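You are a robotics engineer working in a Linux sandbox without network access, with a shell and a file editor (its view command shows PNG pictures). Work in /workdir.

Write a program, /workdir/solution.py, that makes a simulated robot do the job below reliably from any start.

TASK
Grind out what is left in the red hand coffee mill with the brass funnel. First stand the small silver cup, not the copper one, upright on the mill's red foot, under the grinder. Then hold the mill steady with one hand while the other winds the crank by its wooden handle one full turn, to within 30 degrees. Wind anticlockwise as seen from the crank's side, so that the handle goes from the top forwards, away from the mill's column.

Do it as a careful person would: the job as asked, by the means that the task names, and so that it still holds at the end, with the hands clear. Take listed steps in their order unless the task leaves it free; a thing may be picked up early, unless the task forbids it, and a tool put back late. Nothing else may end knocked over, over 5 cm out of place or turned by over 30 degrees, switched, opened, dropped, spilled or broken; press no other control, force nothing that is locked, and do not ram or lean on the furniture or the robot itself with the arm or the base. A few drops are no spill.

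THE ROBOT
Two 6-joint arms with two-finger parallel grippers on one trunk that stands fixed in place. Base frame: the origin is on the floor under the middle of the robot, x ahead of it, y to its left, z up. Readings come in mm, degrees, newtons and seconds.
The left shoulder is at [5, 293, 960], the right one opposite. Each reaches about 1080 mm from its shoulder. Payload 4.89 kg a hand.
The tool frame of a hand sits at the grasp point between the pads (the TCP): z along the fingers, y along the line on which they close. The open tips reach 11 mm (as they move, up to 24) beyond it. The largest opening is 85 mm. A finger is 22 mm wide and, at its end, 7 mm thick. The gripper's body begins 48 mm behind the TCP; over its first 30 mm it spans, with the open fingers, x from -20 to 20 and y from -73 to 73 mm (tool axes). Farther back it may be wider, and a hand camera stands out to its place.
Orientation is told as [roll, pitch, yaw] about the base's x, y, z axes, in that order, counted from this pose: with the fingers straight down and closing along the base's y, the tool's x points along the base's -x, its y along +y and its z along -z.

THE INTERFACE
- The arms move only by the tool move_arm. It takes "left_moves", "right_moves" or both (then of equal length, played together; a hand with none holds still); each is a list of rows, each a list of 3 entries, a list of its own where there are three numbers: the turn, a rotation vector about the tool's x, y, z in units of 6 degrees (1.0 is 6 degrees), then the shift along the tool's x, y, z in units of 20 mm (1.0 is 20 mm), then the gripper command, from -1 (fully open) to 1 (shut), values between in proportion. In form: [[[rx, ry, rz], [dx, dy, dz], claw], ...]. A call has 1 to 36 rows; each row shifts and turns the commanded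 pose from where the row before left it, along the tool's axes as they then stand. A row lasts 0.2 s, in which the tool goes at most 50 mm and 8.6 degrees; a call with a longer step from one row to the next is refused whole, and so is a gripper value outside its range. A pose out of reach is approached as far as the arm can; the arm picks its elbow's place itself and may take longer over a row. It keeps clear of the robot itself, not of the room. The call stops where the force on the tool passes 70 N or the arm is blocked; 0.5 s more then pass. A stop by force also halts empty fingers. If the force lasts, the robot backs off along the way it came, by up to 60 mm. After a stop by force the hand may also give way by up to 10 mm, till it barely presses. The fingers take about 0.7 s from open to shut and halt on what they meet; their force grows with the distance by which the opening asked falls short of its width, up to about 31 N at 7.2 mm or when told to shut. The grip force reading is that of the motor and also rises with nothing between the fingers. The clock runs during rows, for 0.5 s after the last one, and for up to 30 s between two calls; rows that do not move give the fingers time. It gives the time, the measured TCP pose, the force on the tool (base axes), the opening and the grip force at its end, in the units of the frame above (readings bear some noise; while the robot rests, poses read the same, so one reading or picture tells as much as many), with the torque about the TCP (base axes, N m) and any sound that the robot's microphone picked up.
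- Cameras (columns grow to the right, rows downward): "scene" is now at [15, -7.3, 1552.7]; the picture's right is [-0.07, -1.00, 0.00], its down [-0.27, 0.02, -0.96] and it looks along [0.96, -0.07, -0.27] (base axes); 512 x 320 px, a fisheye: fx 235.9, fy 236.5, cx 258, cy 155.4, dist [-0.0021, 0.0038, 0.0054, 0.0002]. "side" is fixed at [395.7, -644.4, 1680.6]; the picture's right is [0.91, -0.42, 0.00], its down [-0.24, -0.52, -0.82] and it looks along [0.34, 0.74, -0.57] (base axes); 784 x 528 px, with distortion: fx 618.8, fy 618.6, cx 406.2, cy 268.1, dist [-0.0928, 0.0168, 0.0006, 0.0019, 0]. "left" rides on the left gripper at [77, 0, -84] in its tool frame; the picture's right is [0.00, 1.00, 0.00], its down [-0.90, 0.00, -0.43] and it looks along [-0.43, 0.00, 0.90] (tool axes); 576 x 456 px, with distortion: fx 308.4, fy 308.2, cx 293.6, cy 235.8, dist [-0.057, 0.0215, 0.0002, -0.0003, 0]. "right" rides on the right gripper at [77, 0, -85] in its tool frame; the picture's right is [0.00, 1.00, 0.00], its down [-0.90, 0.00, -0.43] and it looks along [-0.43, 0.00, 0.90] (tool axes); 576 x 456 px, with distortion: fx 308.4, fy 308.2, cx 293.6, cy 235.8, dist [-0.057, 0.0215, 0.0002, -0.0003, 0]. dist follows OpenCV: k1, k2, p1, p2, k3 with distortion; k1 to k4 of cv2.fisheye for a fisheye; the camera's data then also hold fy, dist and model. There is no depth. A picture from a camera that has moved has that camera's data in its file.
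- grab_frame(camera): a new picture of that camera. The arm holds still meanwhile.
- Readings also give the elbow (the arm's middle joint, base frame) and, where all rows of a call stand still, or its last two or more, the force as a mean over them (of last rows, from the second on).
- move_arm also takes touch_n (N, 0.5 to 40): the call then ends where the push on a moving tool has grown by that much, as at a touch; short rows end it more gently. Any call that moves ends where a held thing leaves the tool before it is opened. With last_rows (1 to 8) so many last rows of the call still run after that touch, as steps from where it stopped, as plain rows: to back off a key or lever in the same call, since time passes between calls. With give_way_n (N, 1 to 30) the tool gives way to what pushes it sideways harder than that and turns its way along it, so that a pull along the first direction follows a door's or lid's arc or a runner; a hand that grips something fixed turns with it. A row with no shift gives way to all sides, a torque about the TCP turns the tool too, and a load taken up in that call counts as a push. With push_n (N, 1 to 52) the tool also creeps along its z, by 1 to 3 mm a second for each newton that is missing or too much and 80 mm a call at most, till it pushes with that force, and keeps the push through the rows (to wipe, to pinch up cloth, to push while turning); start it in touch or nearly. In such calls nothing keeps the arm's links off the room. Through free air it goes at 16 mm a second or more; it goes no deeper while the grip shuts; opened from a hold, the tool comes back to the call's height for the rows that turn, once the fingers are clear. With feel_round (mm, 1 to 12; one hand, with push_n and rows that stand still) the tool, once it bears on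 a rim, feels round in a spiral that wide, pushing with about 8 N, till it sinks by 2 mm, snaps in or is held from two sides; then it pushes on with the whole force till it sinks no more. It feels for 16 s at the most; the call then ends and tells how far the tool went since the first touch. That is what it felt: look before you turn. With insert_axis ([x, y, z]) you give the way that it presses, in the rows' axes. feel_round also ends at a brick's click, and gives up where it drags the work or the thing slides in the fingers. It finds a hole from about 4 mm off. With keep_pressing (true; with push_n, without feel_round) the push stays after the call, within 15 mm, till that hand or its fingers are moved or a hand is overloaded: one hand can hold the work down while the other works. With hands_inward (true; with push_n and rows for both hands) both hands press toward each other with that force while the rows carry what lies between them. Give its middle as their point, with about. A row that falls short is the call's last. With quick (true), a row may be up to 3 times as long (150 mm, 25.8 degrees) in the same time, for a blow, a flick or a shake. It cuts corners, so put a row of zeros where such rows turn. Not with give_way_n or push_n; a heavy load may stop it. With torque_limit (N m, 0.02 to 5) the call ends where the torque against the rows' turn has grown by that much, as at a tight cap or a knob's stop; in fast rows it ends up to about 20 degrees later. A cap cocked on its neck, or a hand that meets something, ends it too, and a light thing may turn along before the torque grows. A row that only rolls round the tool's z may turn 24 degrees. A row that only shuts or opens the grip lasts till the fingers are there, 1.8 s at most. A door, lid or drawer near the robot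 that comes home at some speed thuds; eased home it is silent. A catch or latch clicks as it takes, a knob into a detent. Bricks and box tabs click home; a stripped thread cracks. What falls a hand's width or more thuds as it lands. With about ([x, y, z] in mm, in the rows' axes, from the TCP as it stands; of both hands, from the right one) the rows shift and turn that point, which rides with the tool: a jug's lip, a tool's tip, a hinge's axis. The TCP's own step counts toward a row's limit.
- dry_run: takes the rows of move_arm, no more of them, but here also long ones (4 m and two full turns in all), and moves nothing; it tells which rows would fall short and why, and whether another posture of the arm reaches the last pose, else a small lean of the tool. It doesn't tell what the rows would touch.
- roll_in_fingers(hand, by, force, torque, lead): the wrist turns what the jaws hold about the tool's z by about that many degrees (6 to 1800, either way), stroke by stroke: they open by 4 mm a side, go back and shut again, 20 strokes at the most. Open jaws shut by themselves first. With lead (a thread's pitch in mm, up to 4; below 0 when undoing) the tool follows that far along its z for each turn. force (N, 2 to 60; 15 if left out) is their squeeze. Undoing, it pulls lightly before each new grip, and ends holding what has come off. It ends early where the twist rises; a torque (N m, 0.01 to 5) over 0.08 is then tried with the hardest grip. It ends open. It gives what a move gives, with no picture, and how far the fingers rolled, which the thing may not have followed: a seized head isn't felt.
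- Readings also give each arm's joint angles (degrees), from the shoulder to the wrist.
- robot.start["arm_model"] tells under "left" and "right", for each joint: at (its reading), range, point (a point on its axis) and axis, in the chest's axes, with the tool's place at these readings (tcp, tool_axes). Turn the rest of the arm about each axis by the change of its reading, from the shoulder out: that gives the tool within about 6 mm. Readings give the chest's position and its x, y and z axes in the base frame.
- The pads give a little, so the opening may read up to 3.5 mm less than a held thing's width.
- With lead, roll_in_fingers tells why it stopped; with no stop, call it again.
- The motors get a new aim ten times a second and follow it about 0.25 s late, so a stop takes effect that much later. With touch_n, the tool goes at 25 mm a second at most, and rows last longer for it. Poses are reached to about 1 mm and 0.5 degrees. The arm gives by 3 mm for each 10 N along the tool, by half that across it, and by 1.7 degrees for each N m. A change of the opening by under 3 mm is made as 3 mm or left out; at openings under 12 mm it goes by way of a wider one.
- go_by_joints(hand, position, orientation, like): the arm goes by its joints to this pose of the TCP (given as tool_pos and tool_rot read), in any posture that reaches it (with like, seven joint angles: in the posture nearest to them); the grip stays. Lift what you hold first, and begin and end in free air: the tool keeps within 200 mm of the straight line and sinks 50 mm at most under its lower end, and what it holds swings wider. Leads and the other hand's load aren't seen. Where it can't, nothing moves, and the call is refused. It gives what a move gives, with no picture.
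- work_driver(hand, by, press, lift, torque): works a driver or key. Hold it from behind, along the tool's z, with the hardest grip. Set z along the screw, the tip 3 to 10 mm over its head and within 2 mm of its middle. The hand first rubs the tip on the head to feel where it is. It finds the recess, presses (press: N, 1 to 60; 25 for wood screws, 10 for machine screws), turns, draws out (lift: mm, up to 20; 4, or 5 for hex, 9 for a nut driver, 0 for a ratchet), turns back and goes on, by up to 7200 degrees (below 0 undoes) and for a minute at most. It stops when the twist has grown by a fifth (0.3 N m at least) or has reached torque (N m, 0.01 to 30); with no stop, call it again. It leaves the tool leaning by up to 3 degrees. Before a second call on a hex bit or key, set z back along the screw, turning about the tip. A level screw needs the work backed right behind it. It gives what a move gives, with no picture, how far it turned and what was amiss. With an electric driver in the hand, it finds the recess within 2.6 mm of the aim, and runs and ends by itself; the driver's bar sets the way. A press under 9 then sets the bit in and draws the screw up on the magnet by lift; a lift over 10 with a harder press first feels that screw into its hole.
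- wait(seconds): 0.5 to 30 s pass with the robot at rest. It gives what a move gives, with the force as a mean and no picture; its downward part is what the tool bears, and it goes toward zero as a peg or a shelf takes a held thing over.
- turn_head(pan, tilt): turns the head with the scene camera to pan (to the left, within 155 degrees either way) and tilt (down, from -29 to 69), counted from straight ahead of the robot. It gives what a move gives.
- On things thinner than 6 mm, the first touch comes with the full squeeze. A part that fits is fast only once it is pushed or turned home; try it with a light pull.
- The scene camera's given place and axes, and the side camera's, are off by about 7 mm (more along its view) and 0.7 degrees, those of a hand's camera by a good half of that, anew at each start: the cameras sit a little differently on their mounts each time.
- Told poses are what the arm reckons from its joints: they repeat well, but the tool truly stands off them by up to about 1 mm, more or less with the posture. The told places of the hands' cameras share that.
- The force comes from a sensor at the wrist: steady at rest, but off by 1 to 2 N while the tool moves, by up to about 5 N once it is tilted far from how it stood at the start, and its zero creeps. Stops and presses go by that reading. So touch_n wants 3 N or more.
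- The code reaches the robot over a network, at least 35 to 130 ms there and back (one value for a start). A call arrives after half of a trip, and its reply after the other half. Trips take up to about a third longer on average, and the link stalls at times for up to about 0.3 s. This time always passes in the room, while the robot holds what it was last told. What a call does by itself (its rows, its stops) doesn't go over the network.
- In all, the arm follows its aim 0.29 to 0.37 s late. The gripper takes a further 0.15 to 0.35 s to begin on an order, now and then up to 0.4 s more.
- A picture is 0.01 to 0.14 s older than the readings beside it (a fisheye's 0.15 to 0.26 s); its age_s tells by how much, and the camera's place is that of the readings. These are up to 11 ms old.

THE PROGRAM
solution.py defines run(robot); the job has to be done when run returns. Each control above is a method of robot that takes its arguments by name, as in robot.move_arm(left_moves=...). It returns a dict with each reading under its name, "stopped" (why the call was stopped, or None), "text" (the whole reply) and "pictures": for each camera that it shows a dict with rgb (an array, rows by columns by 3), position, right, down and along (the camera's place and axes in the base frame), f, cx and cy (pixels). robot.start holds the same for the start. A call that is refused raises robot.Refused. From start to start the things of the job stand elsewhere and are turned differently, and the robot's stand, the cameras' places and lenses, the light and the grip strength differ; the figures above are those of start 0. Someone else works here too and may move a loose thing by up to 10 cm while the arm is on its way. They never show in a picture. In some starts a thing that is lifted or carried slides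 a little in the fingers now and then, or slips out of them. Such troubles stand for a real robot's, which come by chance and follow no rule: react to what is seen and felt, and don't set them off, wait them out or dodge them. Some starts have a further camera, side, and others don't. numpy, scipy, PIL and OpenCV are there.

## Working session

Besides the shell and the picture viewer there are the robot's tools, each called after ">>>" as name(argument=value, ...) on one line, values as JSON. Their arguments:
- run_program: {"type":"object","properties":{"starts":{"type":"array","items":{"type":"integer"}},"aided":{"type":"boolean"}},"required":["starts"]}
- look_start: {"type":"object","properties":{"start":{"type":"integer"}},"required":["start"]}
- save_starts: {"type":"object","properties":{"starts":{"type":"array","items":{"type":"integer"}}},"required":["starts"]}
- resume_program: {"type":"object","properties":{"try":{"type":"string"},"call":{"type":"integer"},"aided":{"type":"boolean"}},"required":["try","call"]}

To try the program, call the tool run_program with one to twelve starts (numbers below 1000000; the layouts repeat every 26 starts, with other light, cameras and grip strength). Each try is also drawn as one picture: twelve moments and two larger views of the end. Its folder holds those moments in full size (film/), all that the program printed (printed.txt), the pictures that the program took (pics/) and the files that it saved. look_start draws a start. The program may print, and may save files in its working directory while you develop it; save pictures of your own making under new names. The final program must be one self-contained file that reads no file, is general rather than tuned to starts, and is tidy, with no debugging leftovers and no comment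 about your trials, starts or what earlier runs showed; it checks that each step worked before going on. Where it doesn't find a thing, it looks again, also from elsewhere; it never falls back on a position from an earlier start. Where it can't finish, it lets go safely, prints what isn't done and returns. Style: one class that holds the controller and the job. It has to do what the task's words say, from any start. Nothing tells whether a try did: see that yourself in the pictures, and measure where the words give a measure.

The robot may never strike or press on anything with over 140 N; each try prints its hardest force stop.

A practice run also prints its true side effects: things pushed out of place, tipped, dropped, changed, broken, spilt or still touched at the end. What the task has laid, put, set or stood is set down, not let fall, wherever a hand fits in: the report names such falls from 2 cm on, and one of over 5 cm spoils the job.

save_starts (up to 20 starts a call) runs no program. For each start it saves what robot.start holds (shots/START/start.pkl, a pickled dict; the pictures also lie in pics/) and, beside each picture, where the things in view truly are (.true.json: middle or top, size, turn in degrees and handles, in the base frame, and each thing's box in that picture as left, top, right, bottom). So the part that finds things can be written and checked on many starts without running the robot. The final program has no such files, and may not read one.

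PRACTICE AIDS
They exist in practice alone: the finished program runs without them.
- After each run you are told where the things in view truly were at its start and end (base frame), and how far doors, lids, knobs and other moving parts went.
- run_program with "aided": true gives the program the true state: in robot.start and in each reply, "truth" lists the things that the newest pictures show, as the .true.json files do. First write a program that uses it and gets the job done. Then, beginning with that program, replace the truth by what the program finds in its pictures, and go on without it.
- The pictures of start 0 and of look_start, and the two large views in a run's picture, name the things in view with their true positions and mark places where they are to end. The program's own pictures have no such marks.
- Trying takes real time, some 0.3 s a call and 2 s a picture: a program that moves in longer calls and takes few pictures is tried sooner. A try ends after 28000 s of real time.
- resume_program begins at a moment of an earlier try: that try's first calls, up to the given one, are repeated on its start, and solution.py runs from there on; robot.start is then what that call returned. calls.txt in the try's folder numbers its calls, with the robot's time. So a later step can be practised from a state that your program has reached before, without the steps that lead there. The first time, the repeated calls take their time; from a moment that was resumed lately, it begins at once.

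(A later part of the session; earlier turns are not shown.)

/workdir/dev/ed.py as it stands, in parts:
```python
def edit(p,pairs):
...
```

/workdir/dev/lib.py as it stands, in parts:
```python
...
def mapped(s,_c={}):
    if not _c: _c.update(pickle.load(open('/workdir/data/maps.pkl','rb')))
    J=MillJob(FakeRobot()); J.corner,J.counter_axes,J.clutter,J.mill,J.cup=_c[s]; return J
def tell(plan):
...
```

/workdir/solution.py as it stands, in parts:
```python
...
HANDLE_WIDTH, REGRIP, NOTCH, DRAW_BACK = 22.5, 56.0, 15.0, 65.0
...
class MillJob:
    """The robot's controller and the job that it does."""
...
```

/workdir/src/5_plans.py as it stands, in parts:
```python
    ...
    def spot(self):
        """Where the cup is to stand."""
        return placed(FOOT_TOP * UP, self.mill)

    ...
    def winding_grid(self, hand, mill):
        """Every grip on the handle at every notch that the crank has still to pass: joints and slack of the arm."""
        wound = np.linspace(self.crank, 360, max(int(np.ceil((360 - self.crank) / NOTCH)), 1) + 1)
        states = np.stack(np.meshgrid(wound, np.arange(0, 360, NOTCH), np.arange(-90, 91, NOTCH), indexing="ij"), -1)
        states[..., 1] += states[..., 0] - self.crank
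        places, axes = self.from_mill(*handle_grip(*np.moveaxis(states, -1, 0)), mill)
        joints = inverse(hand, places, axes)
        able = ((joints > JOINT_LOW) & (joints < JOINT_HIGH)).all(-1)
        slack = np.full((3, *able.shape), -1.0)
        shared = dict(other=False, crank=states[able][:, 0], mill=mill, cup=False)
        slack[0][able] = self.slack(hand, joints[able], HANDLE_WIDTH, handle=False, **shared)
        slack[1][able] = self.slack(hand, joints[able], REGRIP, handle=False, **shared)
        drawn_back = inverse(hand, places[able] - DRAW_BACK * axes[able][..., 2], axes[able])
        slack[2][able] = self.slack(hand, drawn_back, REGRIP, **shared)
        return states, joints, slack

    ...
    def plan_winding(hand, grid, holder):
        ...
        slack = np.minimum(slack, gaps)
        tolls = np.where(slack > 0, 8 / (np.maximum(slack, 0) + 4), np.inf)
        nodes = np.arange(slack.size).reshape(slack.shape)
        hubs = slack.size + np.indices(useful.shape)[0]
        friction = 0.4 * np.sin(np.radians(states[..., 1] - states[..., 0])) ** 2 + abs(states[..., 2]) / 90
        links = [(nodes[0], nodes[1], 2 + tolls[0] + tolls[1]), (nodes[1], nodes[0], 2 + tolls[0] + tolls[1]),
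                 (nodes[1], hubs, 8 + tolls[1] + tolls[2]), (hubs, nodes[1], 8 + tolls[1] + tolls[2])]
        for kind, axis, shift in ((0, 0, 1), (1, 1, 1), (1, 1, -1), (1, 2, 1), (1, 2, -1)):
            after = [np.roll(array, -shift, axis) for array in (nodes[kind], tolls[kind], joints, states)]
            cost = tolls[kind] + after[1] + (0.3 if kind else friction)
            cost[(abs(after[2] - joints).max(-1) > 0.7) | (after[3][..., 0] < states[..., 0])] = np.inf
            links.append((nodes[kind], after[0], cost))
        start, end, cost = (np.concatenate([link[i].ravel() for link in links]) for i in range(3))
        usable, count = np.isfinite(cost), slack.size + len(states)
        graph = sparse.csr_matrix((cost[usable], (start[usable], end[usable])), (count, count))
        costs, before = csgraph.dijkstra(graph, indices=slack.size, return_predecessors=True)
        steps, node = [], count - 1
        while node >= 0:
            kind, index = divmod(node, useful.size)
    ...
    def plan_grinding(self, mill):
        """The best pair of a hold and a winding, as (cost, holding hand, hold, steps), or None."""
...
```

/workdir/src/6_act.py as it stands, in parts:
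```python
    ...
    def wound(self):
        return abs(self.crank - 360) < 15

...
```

```bash
cd /workdir; cat > /tmp/e1.py <<'EOF'
exec(open('dev/ed.py').read())
edit('5_plans.py',[("max(int(np.ceil((360 - self.crank) / NOTCH)), 1) + 1","max(int(np.ceil(abs(360 - self.crank) / NOTCH)), 1) + 1"),
("for array in (nodes[kind], tolls[kind], joints, states)]","for array in (nodes[kind], tolls[kind], joints, hubs)]"),
("(after[3][..., 0] < states[..., 0])","(after[3] < hubs)")])
edit('6_act.py',[("return abs(self.crank - 360) < 15","return -15 < self.crank - 360 < 22")])
EOF
python /tmp/e1.py; cat > dev/t51.py <<'EOF'
exec(open('/workdir/dev/lib.py').read())
MillJob.note=lambda *a:0
for s in (11,13):
  for c in (0,200,388):
    J=mapped(s); J.cup=J.spot(); J.crank=c; print(s,c,tell(J.plan_grinding(J.mill)))
EOF
python dev/t51.py; python dev/build.py; cp solution.py dev/final_a.py
```

```text
11 0 83 left hold [-35. -43. 272.] az135 p55 w6 | * 0-60(ψ-150 β0) 60-180(ψ-150 β30) 180-300(ψ150 β30) 300-360(ψ150 β0) *
11 200 56 left hold [-35. -43. 272.] az135 p55 w6 | * 200-360(ψ115 β30) *
11 388 40 left hold [ 54.   9. 272.] az105 p55 w6 | * 388-360(ψ-13 β0) *
13 0 113 left hold [-35. -43. 272.] az135 p55 w6 | * 0-60(ψ-165 β-30) 60-135(ψ90 β-30) 135-195(ψ15 β-30) 195-255(ψ0 β-60) 255-315(ψ-45 β-60) 315-360(ψ-90 β-60) *
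13 200 71 left hold [-35. -43. 272.] az135 p55 w6 | * 200-258(ψ-5 β-60) 258-316(ψ-50 β-60) 316-360(ψ-80 β-60) *
13 388 42 left hold [ 55.  -5. 272.] az90 p55 w6 | * 388-360(ψ17 β30) *
1524 lines
```

>>> run_program(starts=[76,77,78,79,80,81,82,83,84,85,86,87])

```text
start 76: the program ran to its end; ended at 316 s after 165 calls; force stops 0; side effects: none; picture: runs/032_start76/film.png
truly, at the start (base frame, mm): grounds cup middle [750.0, 98.0, 945.0], turned 101.0 degrees; coffee mill foot top [902.0, -91.0, 929.0], turned -140.0 degrees; coffee mill middle [907.0, -97.0, 1053.0], turned -140.0 degrees; coffee mill crank middle [826.0, -156.0, 1129.0], turned to -0.0 degrees (shut 0.0, open 360.0)
truly, at the end (base frame, mm): grounds cup middle [903.0, -91.0, 959.0], turned 105.0 degrees; coffee mill foot top [902.0, -91.0, 929.0], turned -140.0 degrees; coffee mill middle [907.0, -97.0, 1053.0], turned -140.0 degrees; coffee mill crank middle [826.0, -155.0, 1129.0], turned to 360.3 degrees (shut 0.0, open 360.0)
truly, parts that move: coffee mill crank turns from 0 (shut) to 360 (open) degrees: -0 at the start, -0 to 360.3 on the way, 360.3 at the end; brewer lid turns from 0 (shut) to 95 (open) degrees: -0 at the start, -0 to -0 on the way, -0 at the end; brew button slides from 0 (shut) to 2 (open) mm: -0 at the start, -0 to -0 on the way, -0 at the end; fizz button slides from 0 (shut) to 2 (open) mm: -0 at the start, -0 to -0 on the way, -0 at the end; soda maker head slides from 0 (shut) to 41 (open) mm: 0.7 at the start, 0.7 to 0.7 on the way, 0.7 at the end; ice maker lid turns from 0 (shut) to 92 (open) degrees: -0 at the start, -0 to -0 on the way, -0 at the end; ice maker power button slides from 0 (shut) to 2 (open)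 mm: -0 at the start, -0 to -0 on the way, -0 at the end; frother button slides from 0 (shut) to 2 (open) mm: -0 at the start, -0 to -0 on the way, -0 at the end
Trouble: the cup is not where it should be

start 77: the program ran to its end; ended at 290 s after 137 calls; force stops 0; side effects: none; picture: runs/032_start77/film.png
truly, at the start (base frame, mm): grounds cup middle [752.0, 178.0, 945.0], turned -72.0 degrees; coffee mill foot top [782.0, -208.0, 929.0], turned 118.0 degrees; coffee mill middle [775.0, -212.0, 1053.0], turned 118.0 degrees; coffee mill crank middle [735.0, -121.0, 1129.0], turned to -0.0 degrees (shut 0.0, open 360.0)
truly, at the end (base frame, mm): grounds cup middle [781.0, -210.0, 959.0], turned -175.0 degrees; coffee mill foot top [781.0, -209.0, 929.0], turned 118.0 degrees; coffee mill middle [774.0, -212.0, 1053.0], turned 118.0 degrees; coffee mill crank middle [734.0, -121.0, 1129.0], turned to 359.0 degrees (shut 0.0, open 360.0)
truly, parts that move: coffee mill crank turns from 0 (shut) to 360 (open) degrees: -0 at the start, -0 to 359 on the way, 359 at the end; brewer lid turns from 0 (shut) to 95 (open) degrees: -0 at the start, -0 to -0 on the way, -0 at the end; fizz button slides from 0 (shut) to 2 (open) mm: -0 at the start, -0 to -0 on the way, -0 at the end; soda maker head slides from 0 (shut) to 41 (open) mm: 0.7 at the start, 0.7 to 0.7 on the way, 0.7 at the end; ice maker lid turns from 0 (shut) to 92 (open) degrees: -0 at the start, -0 to -0 on the way, -0 at the end; ice maker power button slides from 0 (shut) to 2 (open) mm: -0 at the start, -0 to -0 on the way, -0 at the end; brew button slides from 0 (shut) to 2 (open) mm: -0 at the start, -0 to -0 on the way, -0 at the end; frother button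 slides from 0 (shut) to 2 (open) mm: -0 at the start, -0 to -0 on the way, -0 at the end

start 78: the program ran to its end; ended at 650 s after 267 calls; force stops 0; side effects: none; picture: runs/032_start78/film.png
truly, at the start (base frame, mm): grounds cup middle [642.0, 358.0, 945.0], turned 96.0 degrees; coffee mill foot top [728.0, -98.0, 929.0], turned -91.0 degrees; coffee mill middle [735.0, -98.0, 1053.0], turned -91.0 degrees; coffee mill crank middle [726.0, -198.0, 1129.0], turned to -0.0 degrees (shut 0.0, open 360.0)
truly, at the end (base frame, mm): grounds cup middle [728.0, -98.0, 959.0], turned 95.0 degrees; coffee mill foot top [725.0, -99.0, 929.0], turned -91.0 degrees; coffee mill middle [733.0, -99.0, 1053.0], turned -91.0 degrees; coffee mill crank middle [723.0, -198.0, 1129.0], turned to 360.6 degrees (shut 0.0, open 360.0); water pitcher middle [675.0, -417.0, 1010.0], turned -90.0 degrees
truly, parts that move: coffee mill crank turns from 0 (shut) to 360 (open) degrees: -0 at the start, -0.6 to 360.6 on the way, 360.6 at the end; brewer lid turns from 0 (shut) to 95 (open) degrees: -0 at the start, -0 to -0 on the way, -0 at the end; fizz button slides from 0 (shut) to 2 (open) mm: -0 at the start, -0 to -0 on the way, -0 at the end; soda maker head slides from 0 (shut) to 41 (open) mm: 0.7 at the start, 0.7 to 0.7 on the way, 0.7 at the end; ice maker lid turns from 0 (shut) to 92 (open) degrees: -0 at the start, -0 to -0 on the way, -0 at the end; ice maker power button slides from 0 (shut) to 2 (open) mm: -0 at the start, -0 to -0 on the way, -0 at the end; frother button slides from 0 (shut) to 2 (open) mm: -0 at the start, -0 to -0 on the way, -0 at the end; pod cabinet drawer slides from 0 (shut) to 420 (open) mm: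 0 at the start, 0 to 0 on the way, 0 at the end
Trouble: the cup is not where it should be

start 79: the program ran to its end; ended at 394 s after 202 calls; force stops 0; side effects: none; picture: runs/032_start79/film.png
truly, at the start (base frame, mm): grounds cup middle [882.0, 42.0, 945.0], turned 52.0 degrees; coffee mill foot top [723.0, -25.0, 929.0], turned -176.0 degrees; coffee mill middle [724.0, -33.0, 1053.0], turned -176.0 degrees; coffee mill crank middle [624.0, -33.0, 1129.0], turned to -0.0 degrees (shut 0.0, open 360.0)
truly, at the end (base frame, mm): grounds cup middle [723.0, -27.0, 959.0], turned 54.0 degrees; coffee mill foot top [723.0, -25.0, 929.0], turned -176.0 degrees; coffee mill middle [723.0, -33.0, 1053.0], turned -176.0 degrees; coffee mill crank middle [624.0, -33.0, 1129.0], turned to 360.2 degrees (shut 0.0, open 360.0); water pitcher middle [675.0, -417.0, 1010.0], turned -90.0 degrees
truly, parts that move: coffee mill crank turns from 0 (shut) to 360 (open) degrees: -0 at the start, -0.7 to 360.2 on the way, 360.2 at the end; brewer lid turns from 0 (shut) to 95 (open) degrees: -0 at the start, -0 to -0 on the way, -0 at the end; brew button slides from 0 (shut) to 2 (open) mm: -0 at the start, -0 to -0 on the way, -0 at the end; fizz button slides from 0 (shut) to 2 (open) mm: -0 at the start, -0 to -0 on the way, -0 at the end; soda maker head slides from 0 (shut) to 41 (open) mm: 0.7 at the start, 0.7 to 0.7 on the way, 0.7 at the end; ice maker lid turns from 0 (shut) to 92 (open) degrees: -0 at the start, -0 to -0 on the way, -0 at the end; ice maker power button slides from 0 (shut) to 2 (open) mm: -0 at the start, -0 to -0 on the way, -0 at the end; frother button slides from 0 (shut) to 2 (open) mm: -0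 at the start, -0 to -0 on the way, -0 at the end
Trouble: the cup is not where it should be
Trouble: the cup slipped or caught on its way

start 80: the program ran to its end; ended at 254 s after 132 calls; force stops 0; side effects: none; picture: runs/032_start80/film.png
truly, at the start (base frame, mm): grounds cup middle [852.0, 253.0, 945.0], turned -171.0 degrees; coffee mill foot top [832.0, 5.0, 929.0], turned 167.0 degrees; coffee mill middle [830.0, -3.0, 1053.0], turned 167.0 degrees; coffee mill crank middle [735.0, 27.0, 1129.0], turned to -0.0 degrees (shut 0.0, open 360.0)
truly, at the end (base frame, mm): grounds cup middle [832.0, 4.0, 959.0], turned 131.0 degrees; coffee mill foot top [832.0, 5.0, 929.0], turned 167.0 degrees; coffee mill middle [830.0, -3.0, 1053.0], turned 167.0 degrees; coffee mill crank middle [735.0, 27.0, 1129.0], turned to 359.9 degrees (shut 0.0, open 360.0)
truly, parts that move: coffee mill crank turns from 0 (shut) to 360 (open) degrees: -0 at the start, -0.5 to 359.9 on the way, 359.9 at the end; brewer lid turns from 0 (shut) to 95 (open) degrees: -0 at the start, -0 to -0 on the way, -0 at the end; microwave time dial turns from 0 (shut) to 330 (open) degrees: -0 at the start, -0 to -0 on the way, -0 at the end; brew button slides from 0 (shut) to 2 (open) mm: -0 at the start, -0 to -0 on the way, -0 at the end; fizz button slides from 0 (shut) to 2 (open) mm: -0 at the start, -0 to -0 on the way, -0 at the end; soda maker head slides from 0 (shut) to 41 (open) mm: 0.7 at the start, 0.7 to 0.7 on the way, 0.7 at the end; frother button slides from 0 (shut) to 2 (open) mm: -0 at the start, -0 to -0 on the way, -0 at the end; pod cabinet drawer slides from 0 (shut) to 420 (open) mm: 0 at the start, 0 to 0 on the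 way, 0 at the end

start 81: the program ran to its end; ended at 316 s after 162 calls; force stops 0; side effects: none; picture: runs/032_start81/film.png
truly, at the start (base frame, mm): grounds cup middle [800.0, 300.0, 945.0], turned 118.0 degrees; coffee mill foot top [848.0, -6.0, 929.0], turned -168.0 degrees; coffee mill middle [850.0, -14.0, 1053.0], turned -168.0 degrees; coffee mill crank middle [751.0, -26.0, 1129.0], turned to -0.0 degrees (shut 0.0, open 360.0)
truly, at the end (base frame, mm): grounds cup middle [848.0, -8.0, 959.0], turned 113.0 degrees; coffee mill foot top [848.0, -6.0, 929.0], turned -168.0 degrees; coffee mill middle [849.0, -14.0, 1053.0], turned -168.0 degrees; coffee mill crank middle [751.0, -28.0, 1129.0], turned to 358.7 degrees (shut 0.0, open 360.0)
truly, parts that move: coffee mill crank turns from 0 (shut) to 360 (open) degrees: -0 at the start, -0 to 358.7 on the way, 358.7 at the end; brewer lid turns from 0 (shut) to 95 (open) degrees: -0 at the start, -0 to -0 on the way, -0 at the end; soda maker head slides from 0 (shut) to 41 (open) mm: 0.7 at the start, 0.7 to 0.7 on the way, 0.7 at the end; ice maker lid turns from 0 (shut) to 92 (open) degrees: -0 at the start, -0 to -0 on the way, -0 at the end; fizz button slides from 0 (shut) to 2 (open) mm: -0 at the start, -0 to -0 on the way, -0 at the end; frother button slides from 0 (shut) to 2 (open) mm: -0 at the start, -0 to -0 on the way, -0 at the end; pod cabinet drawer slides from 0 (shut) to 420 (open) mm: 0 at the start, 0 to 0 on the way, 0 at the end; tea cabinet top drawer slides from 0 (shut) to 420 (open) mm: 0 at the start, 0 to 0 on the way, 0 at the end
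Trouble: the cup is not where it should be

start 82: the program ran to its end; ended at 745 s after 277 calls; force stops 0; side effects: none; picture: runs/032_start82/film.png
truly, at the start (base frame, mm): grounds cup middle [717.0, -540.0, 945.0], turned -28.0 degrees; coffee mill foot top [768.0, -762.0, 929.0], turned 126.0 degrees; coffee mill middle [762.0, -767.0, 1053.0], turned 126.0 degrees; coffee mill crank middle [710.0, -682.0, 1129.0], turned to -0.0 degrees (shut 0.0, open 360.0)
truly, at the end (base frame, mm): grounds cup middle [774.0, -759.0, 959.0], turned -28.0 degrees; coffee mill foot top [766.0, -754.0, 929.0], turned 126.0 degrees; coffee mill middle [760.0, -759.0, 1053.0], turned 126.0 degrees; coffee mill crank middle [707.0, -675.0, 1129.0], turned to 359.6 degrees (shut 0.0, open 360.0)
truly, parts that move: coffee mill crank turns from 0 (shut) to 360 (open) degrees: -0 at the start, -3.5 to 359.7 on the way, 359.6 at the end; brewer lid turns from 0 (shut) to 95 (open) degrees: -0 at the start, -0 to -0 on the way, -0 at the end; fizz button slides from 0 (shut) to 2 (open) mm: -0 at the start, -0 to -0 on the way, -0 at the end; soda maker head slides from 0 (shut) to 41 (open) mm: 0.7 at the start, 0.7 to 0.7 on the way, 0.7 at the end; ice maker lid turns from 0 (shut) to 92 (open) degrees: -0 at the start, -0 to -0 on the way, -0 at the end; ice maker power button slides from 0 (shut) to 2 (open) mm: -0 at the start, -0 to -0 on the way, -0 at the end; frother button slides from 0 (shut) to 2 (open) mm: -0 at the start, -0 to -0 on the way, -0 at the end; tea cabinet top drawer slides from 0 (shut) to 420 (open) mm: 0 at the start, 0 to 0 on the way, 0 at the end
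Trouble: the cup is not where it should be

start 83: the program ran to its end; ended at 814 s after 292 calls; force stops 0; side effects: none; picture: runs/032_start83/film.png
truly, at the start (base frame, mm): grounds cup middle [779.0, -612.0, 945.0], turned 77.0 degrees; coffee mill foot top [532.0, -893.0, 929.0], turned 71.0 degrees; coffee mill middle [525.0, -891.0, 1053.0], turned 71.0 degrees; coffee mill crank middle [564.0, -799.0, 1129.0], turned to -0.0 degrees (shut 0.0, open 360.0)
truly, at the end (base frame, mm): grounds cup middle [547.0, -902.0, 959.0], turned 49.0 degrees; coffee mill foot top [538.0, -892.0, 929.0], turned 70.0 degrees; coffee mill middle [531.0, -889.0, 1053.0], turned 70.0 degrees; coffee mill crank middle [573.0, -798.0, 1129.0], turned to 360.3 degrees (shut 0.0, open 360.0); waffle iron dial middle [603.0, 448.0, 955.0], turned to 0.0 degrees (shut 0.0, open 90.0)
truly, parts that move: coffee mill crank turns from 0 (shut) to 360 (open) degrees: -0 at the start, -1.3 to 360.3 on the way, 360.3 at the end; waffle iron dial turns from 0 (shut) to 90 (open) degrees: 0 at the start, 0 to 0 on the way, 0 at the end; brewer lid turns from 0 (shut) to 95 (open) degrees: -0 at the start, -0 to -0 on the way, -0 at the end; fizz button slides from 0 (shut) to 2 (open) mm: -0 at the start, -0 to -0 on the way, -0 at the end; soda maker head slides from 0 (shut) to 41 (open) mm: 0.7 at the start, 0.7 to 0.7 on the way, 0.7 at the end; ice maker lid turns from 0 (shut) to 92 (open) degrees: -0 at the start, -0 to -0 on the way, -0 at the end; ice maker power button slides from 0 (shut) to 2 (open) mm: -0 at the start, -0 to -0 on the way, -0 at the end; frother button slides from 0 (shut) to 2 (open) mm: -0 at the start, -0 to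 -0 on the way, -0 at the end
Trouble: the cup slipped or caught on its way

start 84: the program ran to its end; ended at 271 s after 139 calls; force stops 0; side effects: none; picture: runs/032_start84/film.png
truly, at the start (base frame, mm): grounds cup middle [658.0, 72.0, 945.0], turned -84.0 degrees; coffee mill foot top [833.0, -29.0, 929.0], turned 173.0 degrees; coffee mill middle [832.0, -37.0, 1053.0], turned 173.0 degrees; coffee mill crank middle [734.0, -18.0, 1129.0], turned to -0.0 degrees (shut 0.0, open 360.0)
truly, at the end (base frame, mm): grounds cup middle [834.0, -30.0, 959.0], turned -81.0 degrees; coffee mill foot top [832.0, -29.0, 929.0], turned 174.0 degrees; coffee mill middle [831.0, -36.0, 1053.0], turned 174.0 degrees; coffee mill crank middle [733.0, -19.0, 1129.0], turned to 360.0 degrees (shut 0.0, open 360.0); water pitcher middle [675.0, -417.0, 1010.0], turned -90.0 degrees
truly, parts that move: coffee mill crank turns from 0 (shut) to 360 (open) degrees: -0 at the start, -0 to 360 on the way, 360 at the end; brewer lid turns from 0 (shut) to 95 (open) degrees: -0 at the start, -0 to -0 on the way, -0 at the end; fizz button slides from 0 (shut) to 2 (open) mm: -0 at the start, -0 to -0 on the way, -0 at the end; soda maker head slides from 0 (shut) to 41 (open) mm: 0.7 at the start, 0.7 to 0.7 on the way, 0.7 at the end; ice maker lid turns from 0 (shut) to 92 (open) degrees: -0 at the start, -0 to -0 on the way, -0 at the end; ice maker power button slides from 0 (shut) to 2 (open) mm: -0 at the start, -0 to -0 on the way, -0 at the end; frother button slides from 0 (shut) to 2 (open) mm: -0 at the start, -0 to -0 on the way, -0 at the end; tea cabinet top drawer slides from 0 (shut) to 420 (open) mm: 0 at the start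, 0 to 0 on the way, 0 at the end

start 85: the program ran to its end; ended at 328 s after 167 calls; force stops 0; side effects: none; picture: runs/032_start85/film.png
truly, at the start (base frame, mm): grounds cup middle [709.0, 168.0, 945.0], turned 113.0 degrees; coffee mill foot top [810.0, -151.0, 929.0], turned 164.0 degrees; coffee mill middle [808.0, -159.0, 1053.0], turned 164.0 degrees; coffee mill crank middle [714.0, -125.0, 1129.0], turned to -0.0 degrees (shut 0.0, open 360.0)
truly, at the end (base frame, mm): grounds cup middle [813.0, -151.0, 959.0], turned 115.0 degrees; coffee mill foot top [810.0, -151.0, 929.0], turned 165.0 degrees; coffee mill middle [808.0, -159.0, 1053.0], turned 165.0 degrees; coffee mill crank middle [714.0, -126.0, 1129.0], turned to 359.4 degrees (shut 0.0, open 360.0)
truly, parts that move: coffee mill crank turns from 0 (shut) to 360 (open) degrees: -0 at the start, -0 to 359.4 on the way, 359.4 at the end; brewer lid turns from 0 (shut) to 95 (open) degrees: -0 at the start, -0 to -0 on the way, -0 at the end; fizz button slides from 0 (shut) to 2 (open) mm: -0 at the start, -0 to -0 on the way, -0 at the end; soda maker head slides from 0 (shut) to 41 (open) mm: 0.7 at the start, 0.7 to 0.7 on the way, 0.7 at the end; ice maker lid turns from 0 (shut) to 92 (open) degrees: -0 at the start, -0 to -0 on the way, -0 at the end; brew button slides from 0 (shut) to 2 (open) mm: -0 at the start, -0 to -0 on the way, -0 at the end; frother button slides from 0 (shut) to 2 (open) mm: -0 at the start, -0 to -0 on the way, -0 at the end; pod cabinet drawer slides from 0 (shut) to 420 (open) mm: 0 at the start, 0 to 0 on the way, 0 at the end
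Trouble: the cup is not where it should be

start 86: the program ran to its end; ended at 259 s after 133 calls; force stops 0; side effects: none; picture: runs/032_start86/film.png
truly, at the start (base frame, mm): grounds cup middle [757.0, 306.0, 945.0], turned -89.0 degrees; coffee mill foot top [748.0, -95.0, 929.0], turned -141.0 degrees; coffee mill middle [753.0, -101.0, 1053.0], turned -141.0 degrees; coffee mill crank middle [671.0, -158.0, 1129.0], turned to -0.0 degrees (shut 0.0, open 360.0)
truly, at the end (base frame, mm): grounds cup middle [750.0, -97.0, 959.0], turned -124.0 degrees; coffee mill foot top [748.0, -95.0, 929.0], turned -141.0 degrees; coffee mill middle [753.0, -101.0, 1053.0], turned -141.0 degrees; coffee mill crank middle [671.0, -158.0, 1129.0], turned to 359.9 degrees (shut 0.0, open 360.0)
truly, parts that move: coffee mill crank turns from 0 (shut) to 360 (open) degrees: -0 at the start, -0.5 to 359.9 on the way, 359.9 at the end; brewer lid turns from 0 (shut) to 95 (open) degrees: -0 at the start, -0 to -0 on the way, -0 at the end; fizz button slides from 0 (shut) to 2 (open) mm: -0 at the start, -0 to -0 on the way, -0 at the end; soda maker head slides from 0 (shut) to 41 (open) mm: 0.7 at the start, 0.7 to 0.7 on the way, 0.7 at the end; ice maker lid turns from 0 (shut) to 92 (open) degrees: -0 at the start, -0 to -0 on the way, -0 at the end; ice maker power button slides from 0 (shut) to 2 (open) mm: -0 at the start, -0 to -0 on the way, -0 at the end; frother button slides from 0 (shut) to 2 (open) mm: -0 at the start, -0 to -0 on the way, -0 at the end; pod cabinet drawer slides from 0 (shut) to 420 (open) mm: 0 at the start, 0 to 0 on the way, 0 at the end

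start 87: the program ran to its end; ended at 728 s after 278 calls; force stops 0; side effects: none; picture: runs/032_start87/film.png
truly, at the start (base frame, mm): grounds cup middle [772.0, -608.0, 945.0], turned 1.0 degrees; coffee mill foot top [786.0, -877.0, 929.0], turned 137.0 degrees; coffee mill middle [781.0, -882.0, 1053.0], turned 137.0 degrees; coffee mill crank middle [714.0, -809.0, 1129.0], turned to -0.0 degrees (shut 0.0, open 360.0)
truly, at the end (base frame, mm): grounds cup middle [794.0, -865.0, 959.0], turned 5.0 degrees; coffee mill foot top [780.0, -873.0, 929.0], turned 136.0 degrees; coffee mill middle [774.0, -878.0, 1053.0], turned 136.0 degrees; coffee mill crank middle [717.0, -794.0, 1127.0], turned to 372.9 degrees (shut 0.0, open 360.0)
truly, parts that move: coffee mill crank turns from 0 (shut) to 360 (open) degrees: -0 at the start, -10.4 to 372.9 on the way, 372.9 at the end; fizz button slides from 0 (shut) to 2 (open) mm: -0 at the start, -0 to -0 on the way, -0 at the end; soda maker head slides from 0 (shut) to 41 (open) mm: 0.7 at the start, 0.7 to 0.7 on the way, 0.7 at the end; ice maker lid turns from 0 (shut) to 92 (open) degrees: -0 at the start, -0 to -0 on the way, -0 at the end; ice maker power button slides from 0 (shut) to 2 (open) mm: -0 at the start, -0 to -0 on the way, -0 at the end; frother button slides from 0 (shut) to 2 (open) mm: -0 at the start, -0 to -0 on the way, -0 at the end; tea cabinet top drawer slides from 0 (shut) to 420 (open) mm: 0 at the start, 0 to 0 on the way, 0 at the end; canister vent button slides from 0 (shut) to 2 (open) mm: -0 at the start, -0 to -0 on the way, -0 at the end
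Trouble: the cup is not where it should be
```

View /workdir/runs/032_start87/film.png

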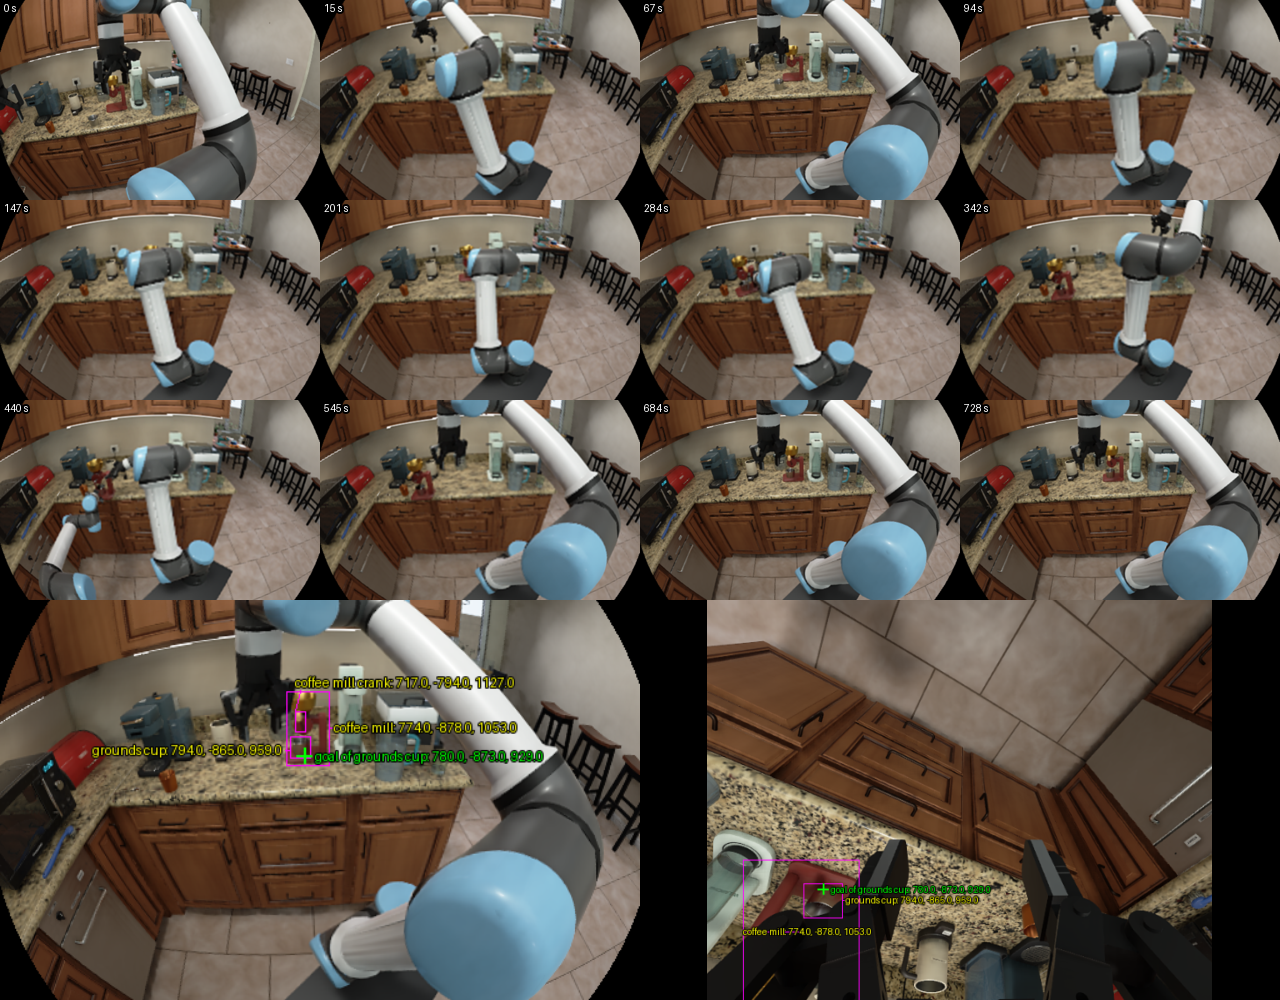

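View /workdir/runs/032_start79/film.png

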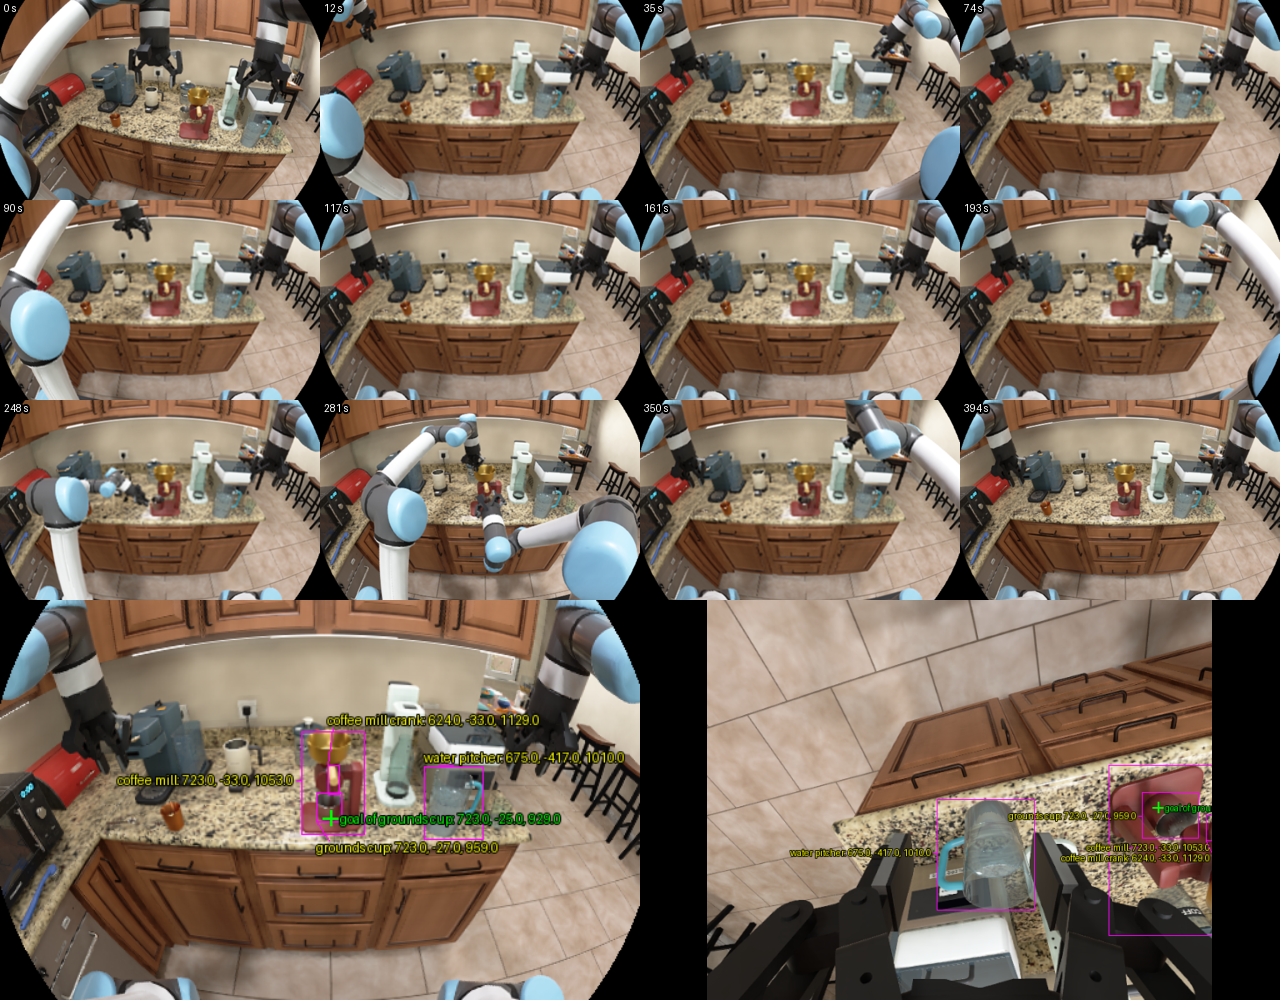

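```bash
cd /workdir; ls runs/032_start79; cat runs/032_start79/printed.txt; grep -v "move_arm$\|grab_frame$" runs/032_start79/calls.txt | head; grep -v "move_arm$\|grab_frame$" runs/032_start83/calls.txt | head; df -h /workdir | tail -1
```

```text
calls.txt
film
film.png
pics
printed.txt
solution.py
Trouble: the cup is not where it should be
Trouble: the cup slipped or caught on its way
2 1.5 s turn_head
2 1.7 s turn_head
/dev/vda        252G  7.7G   74G  10% /
```

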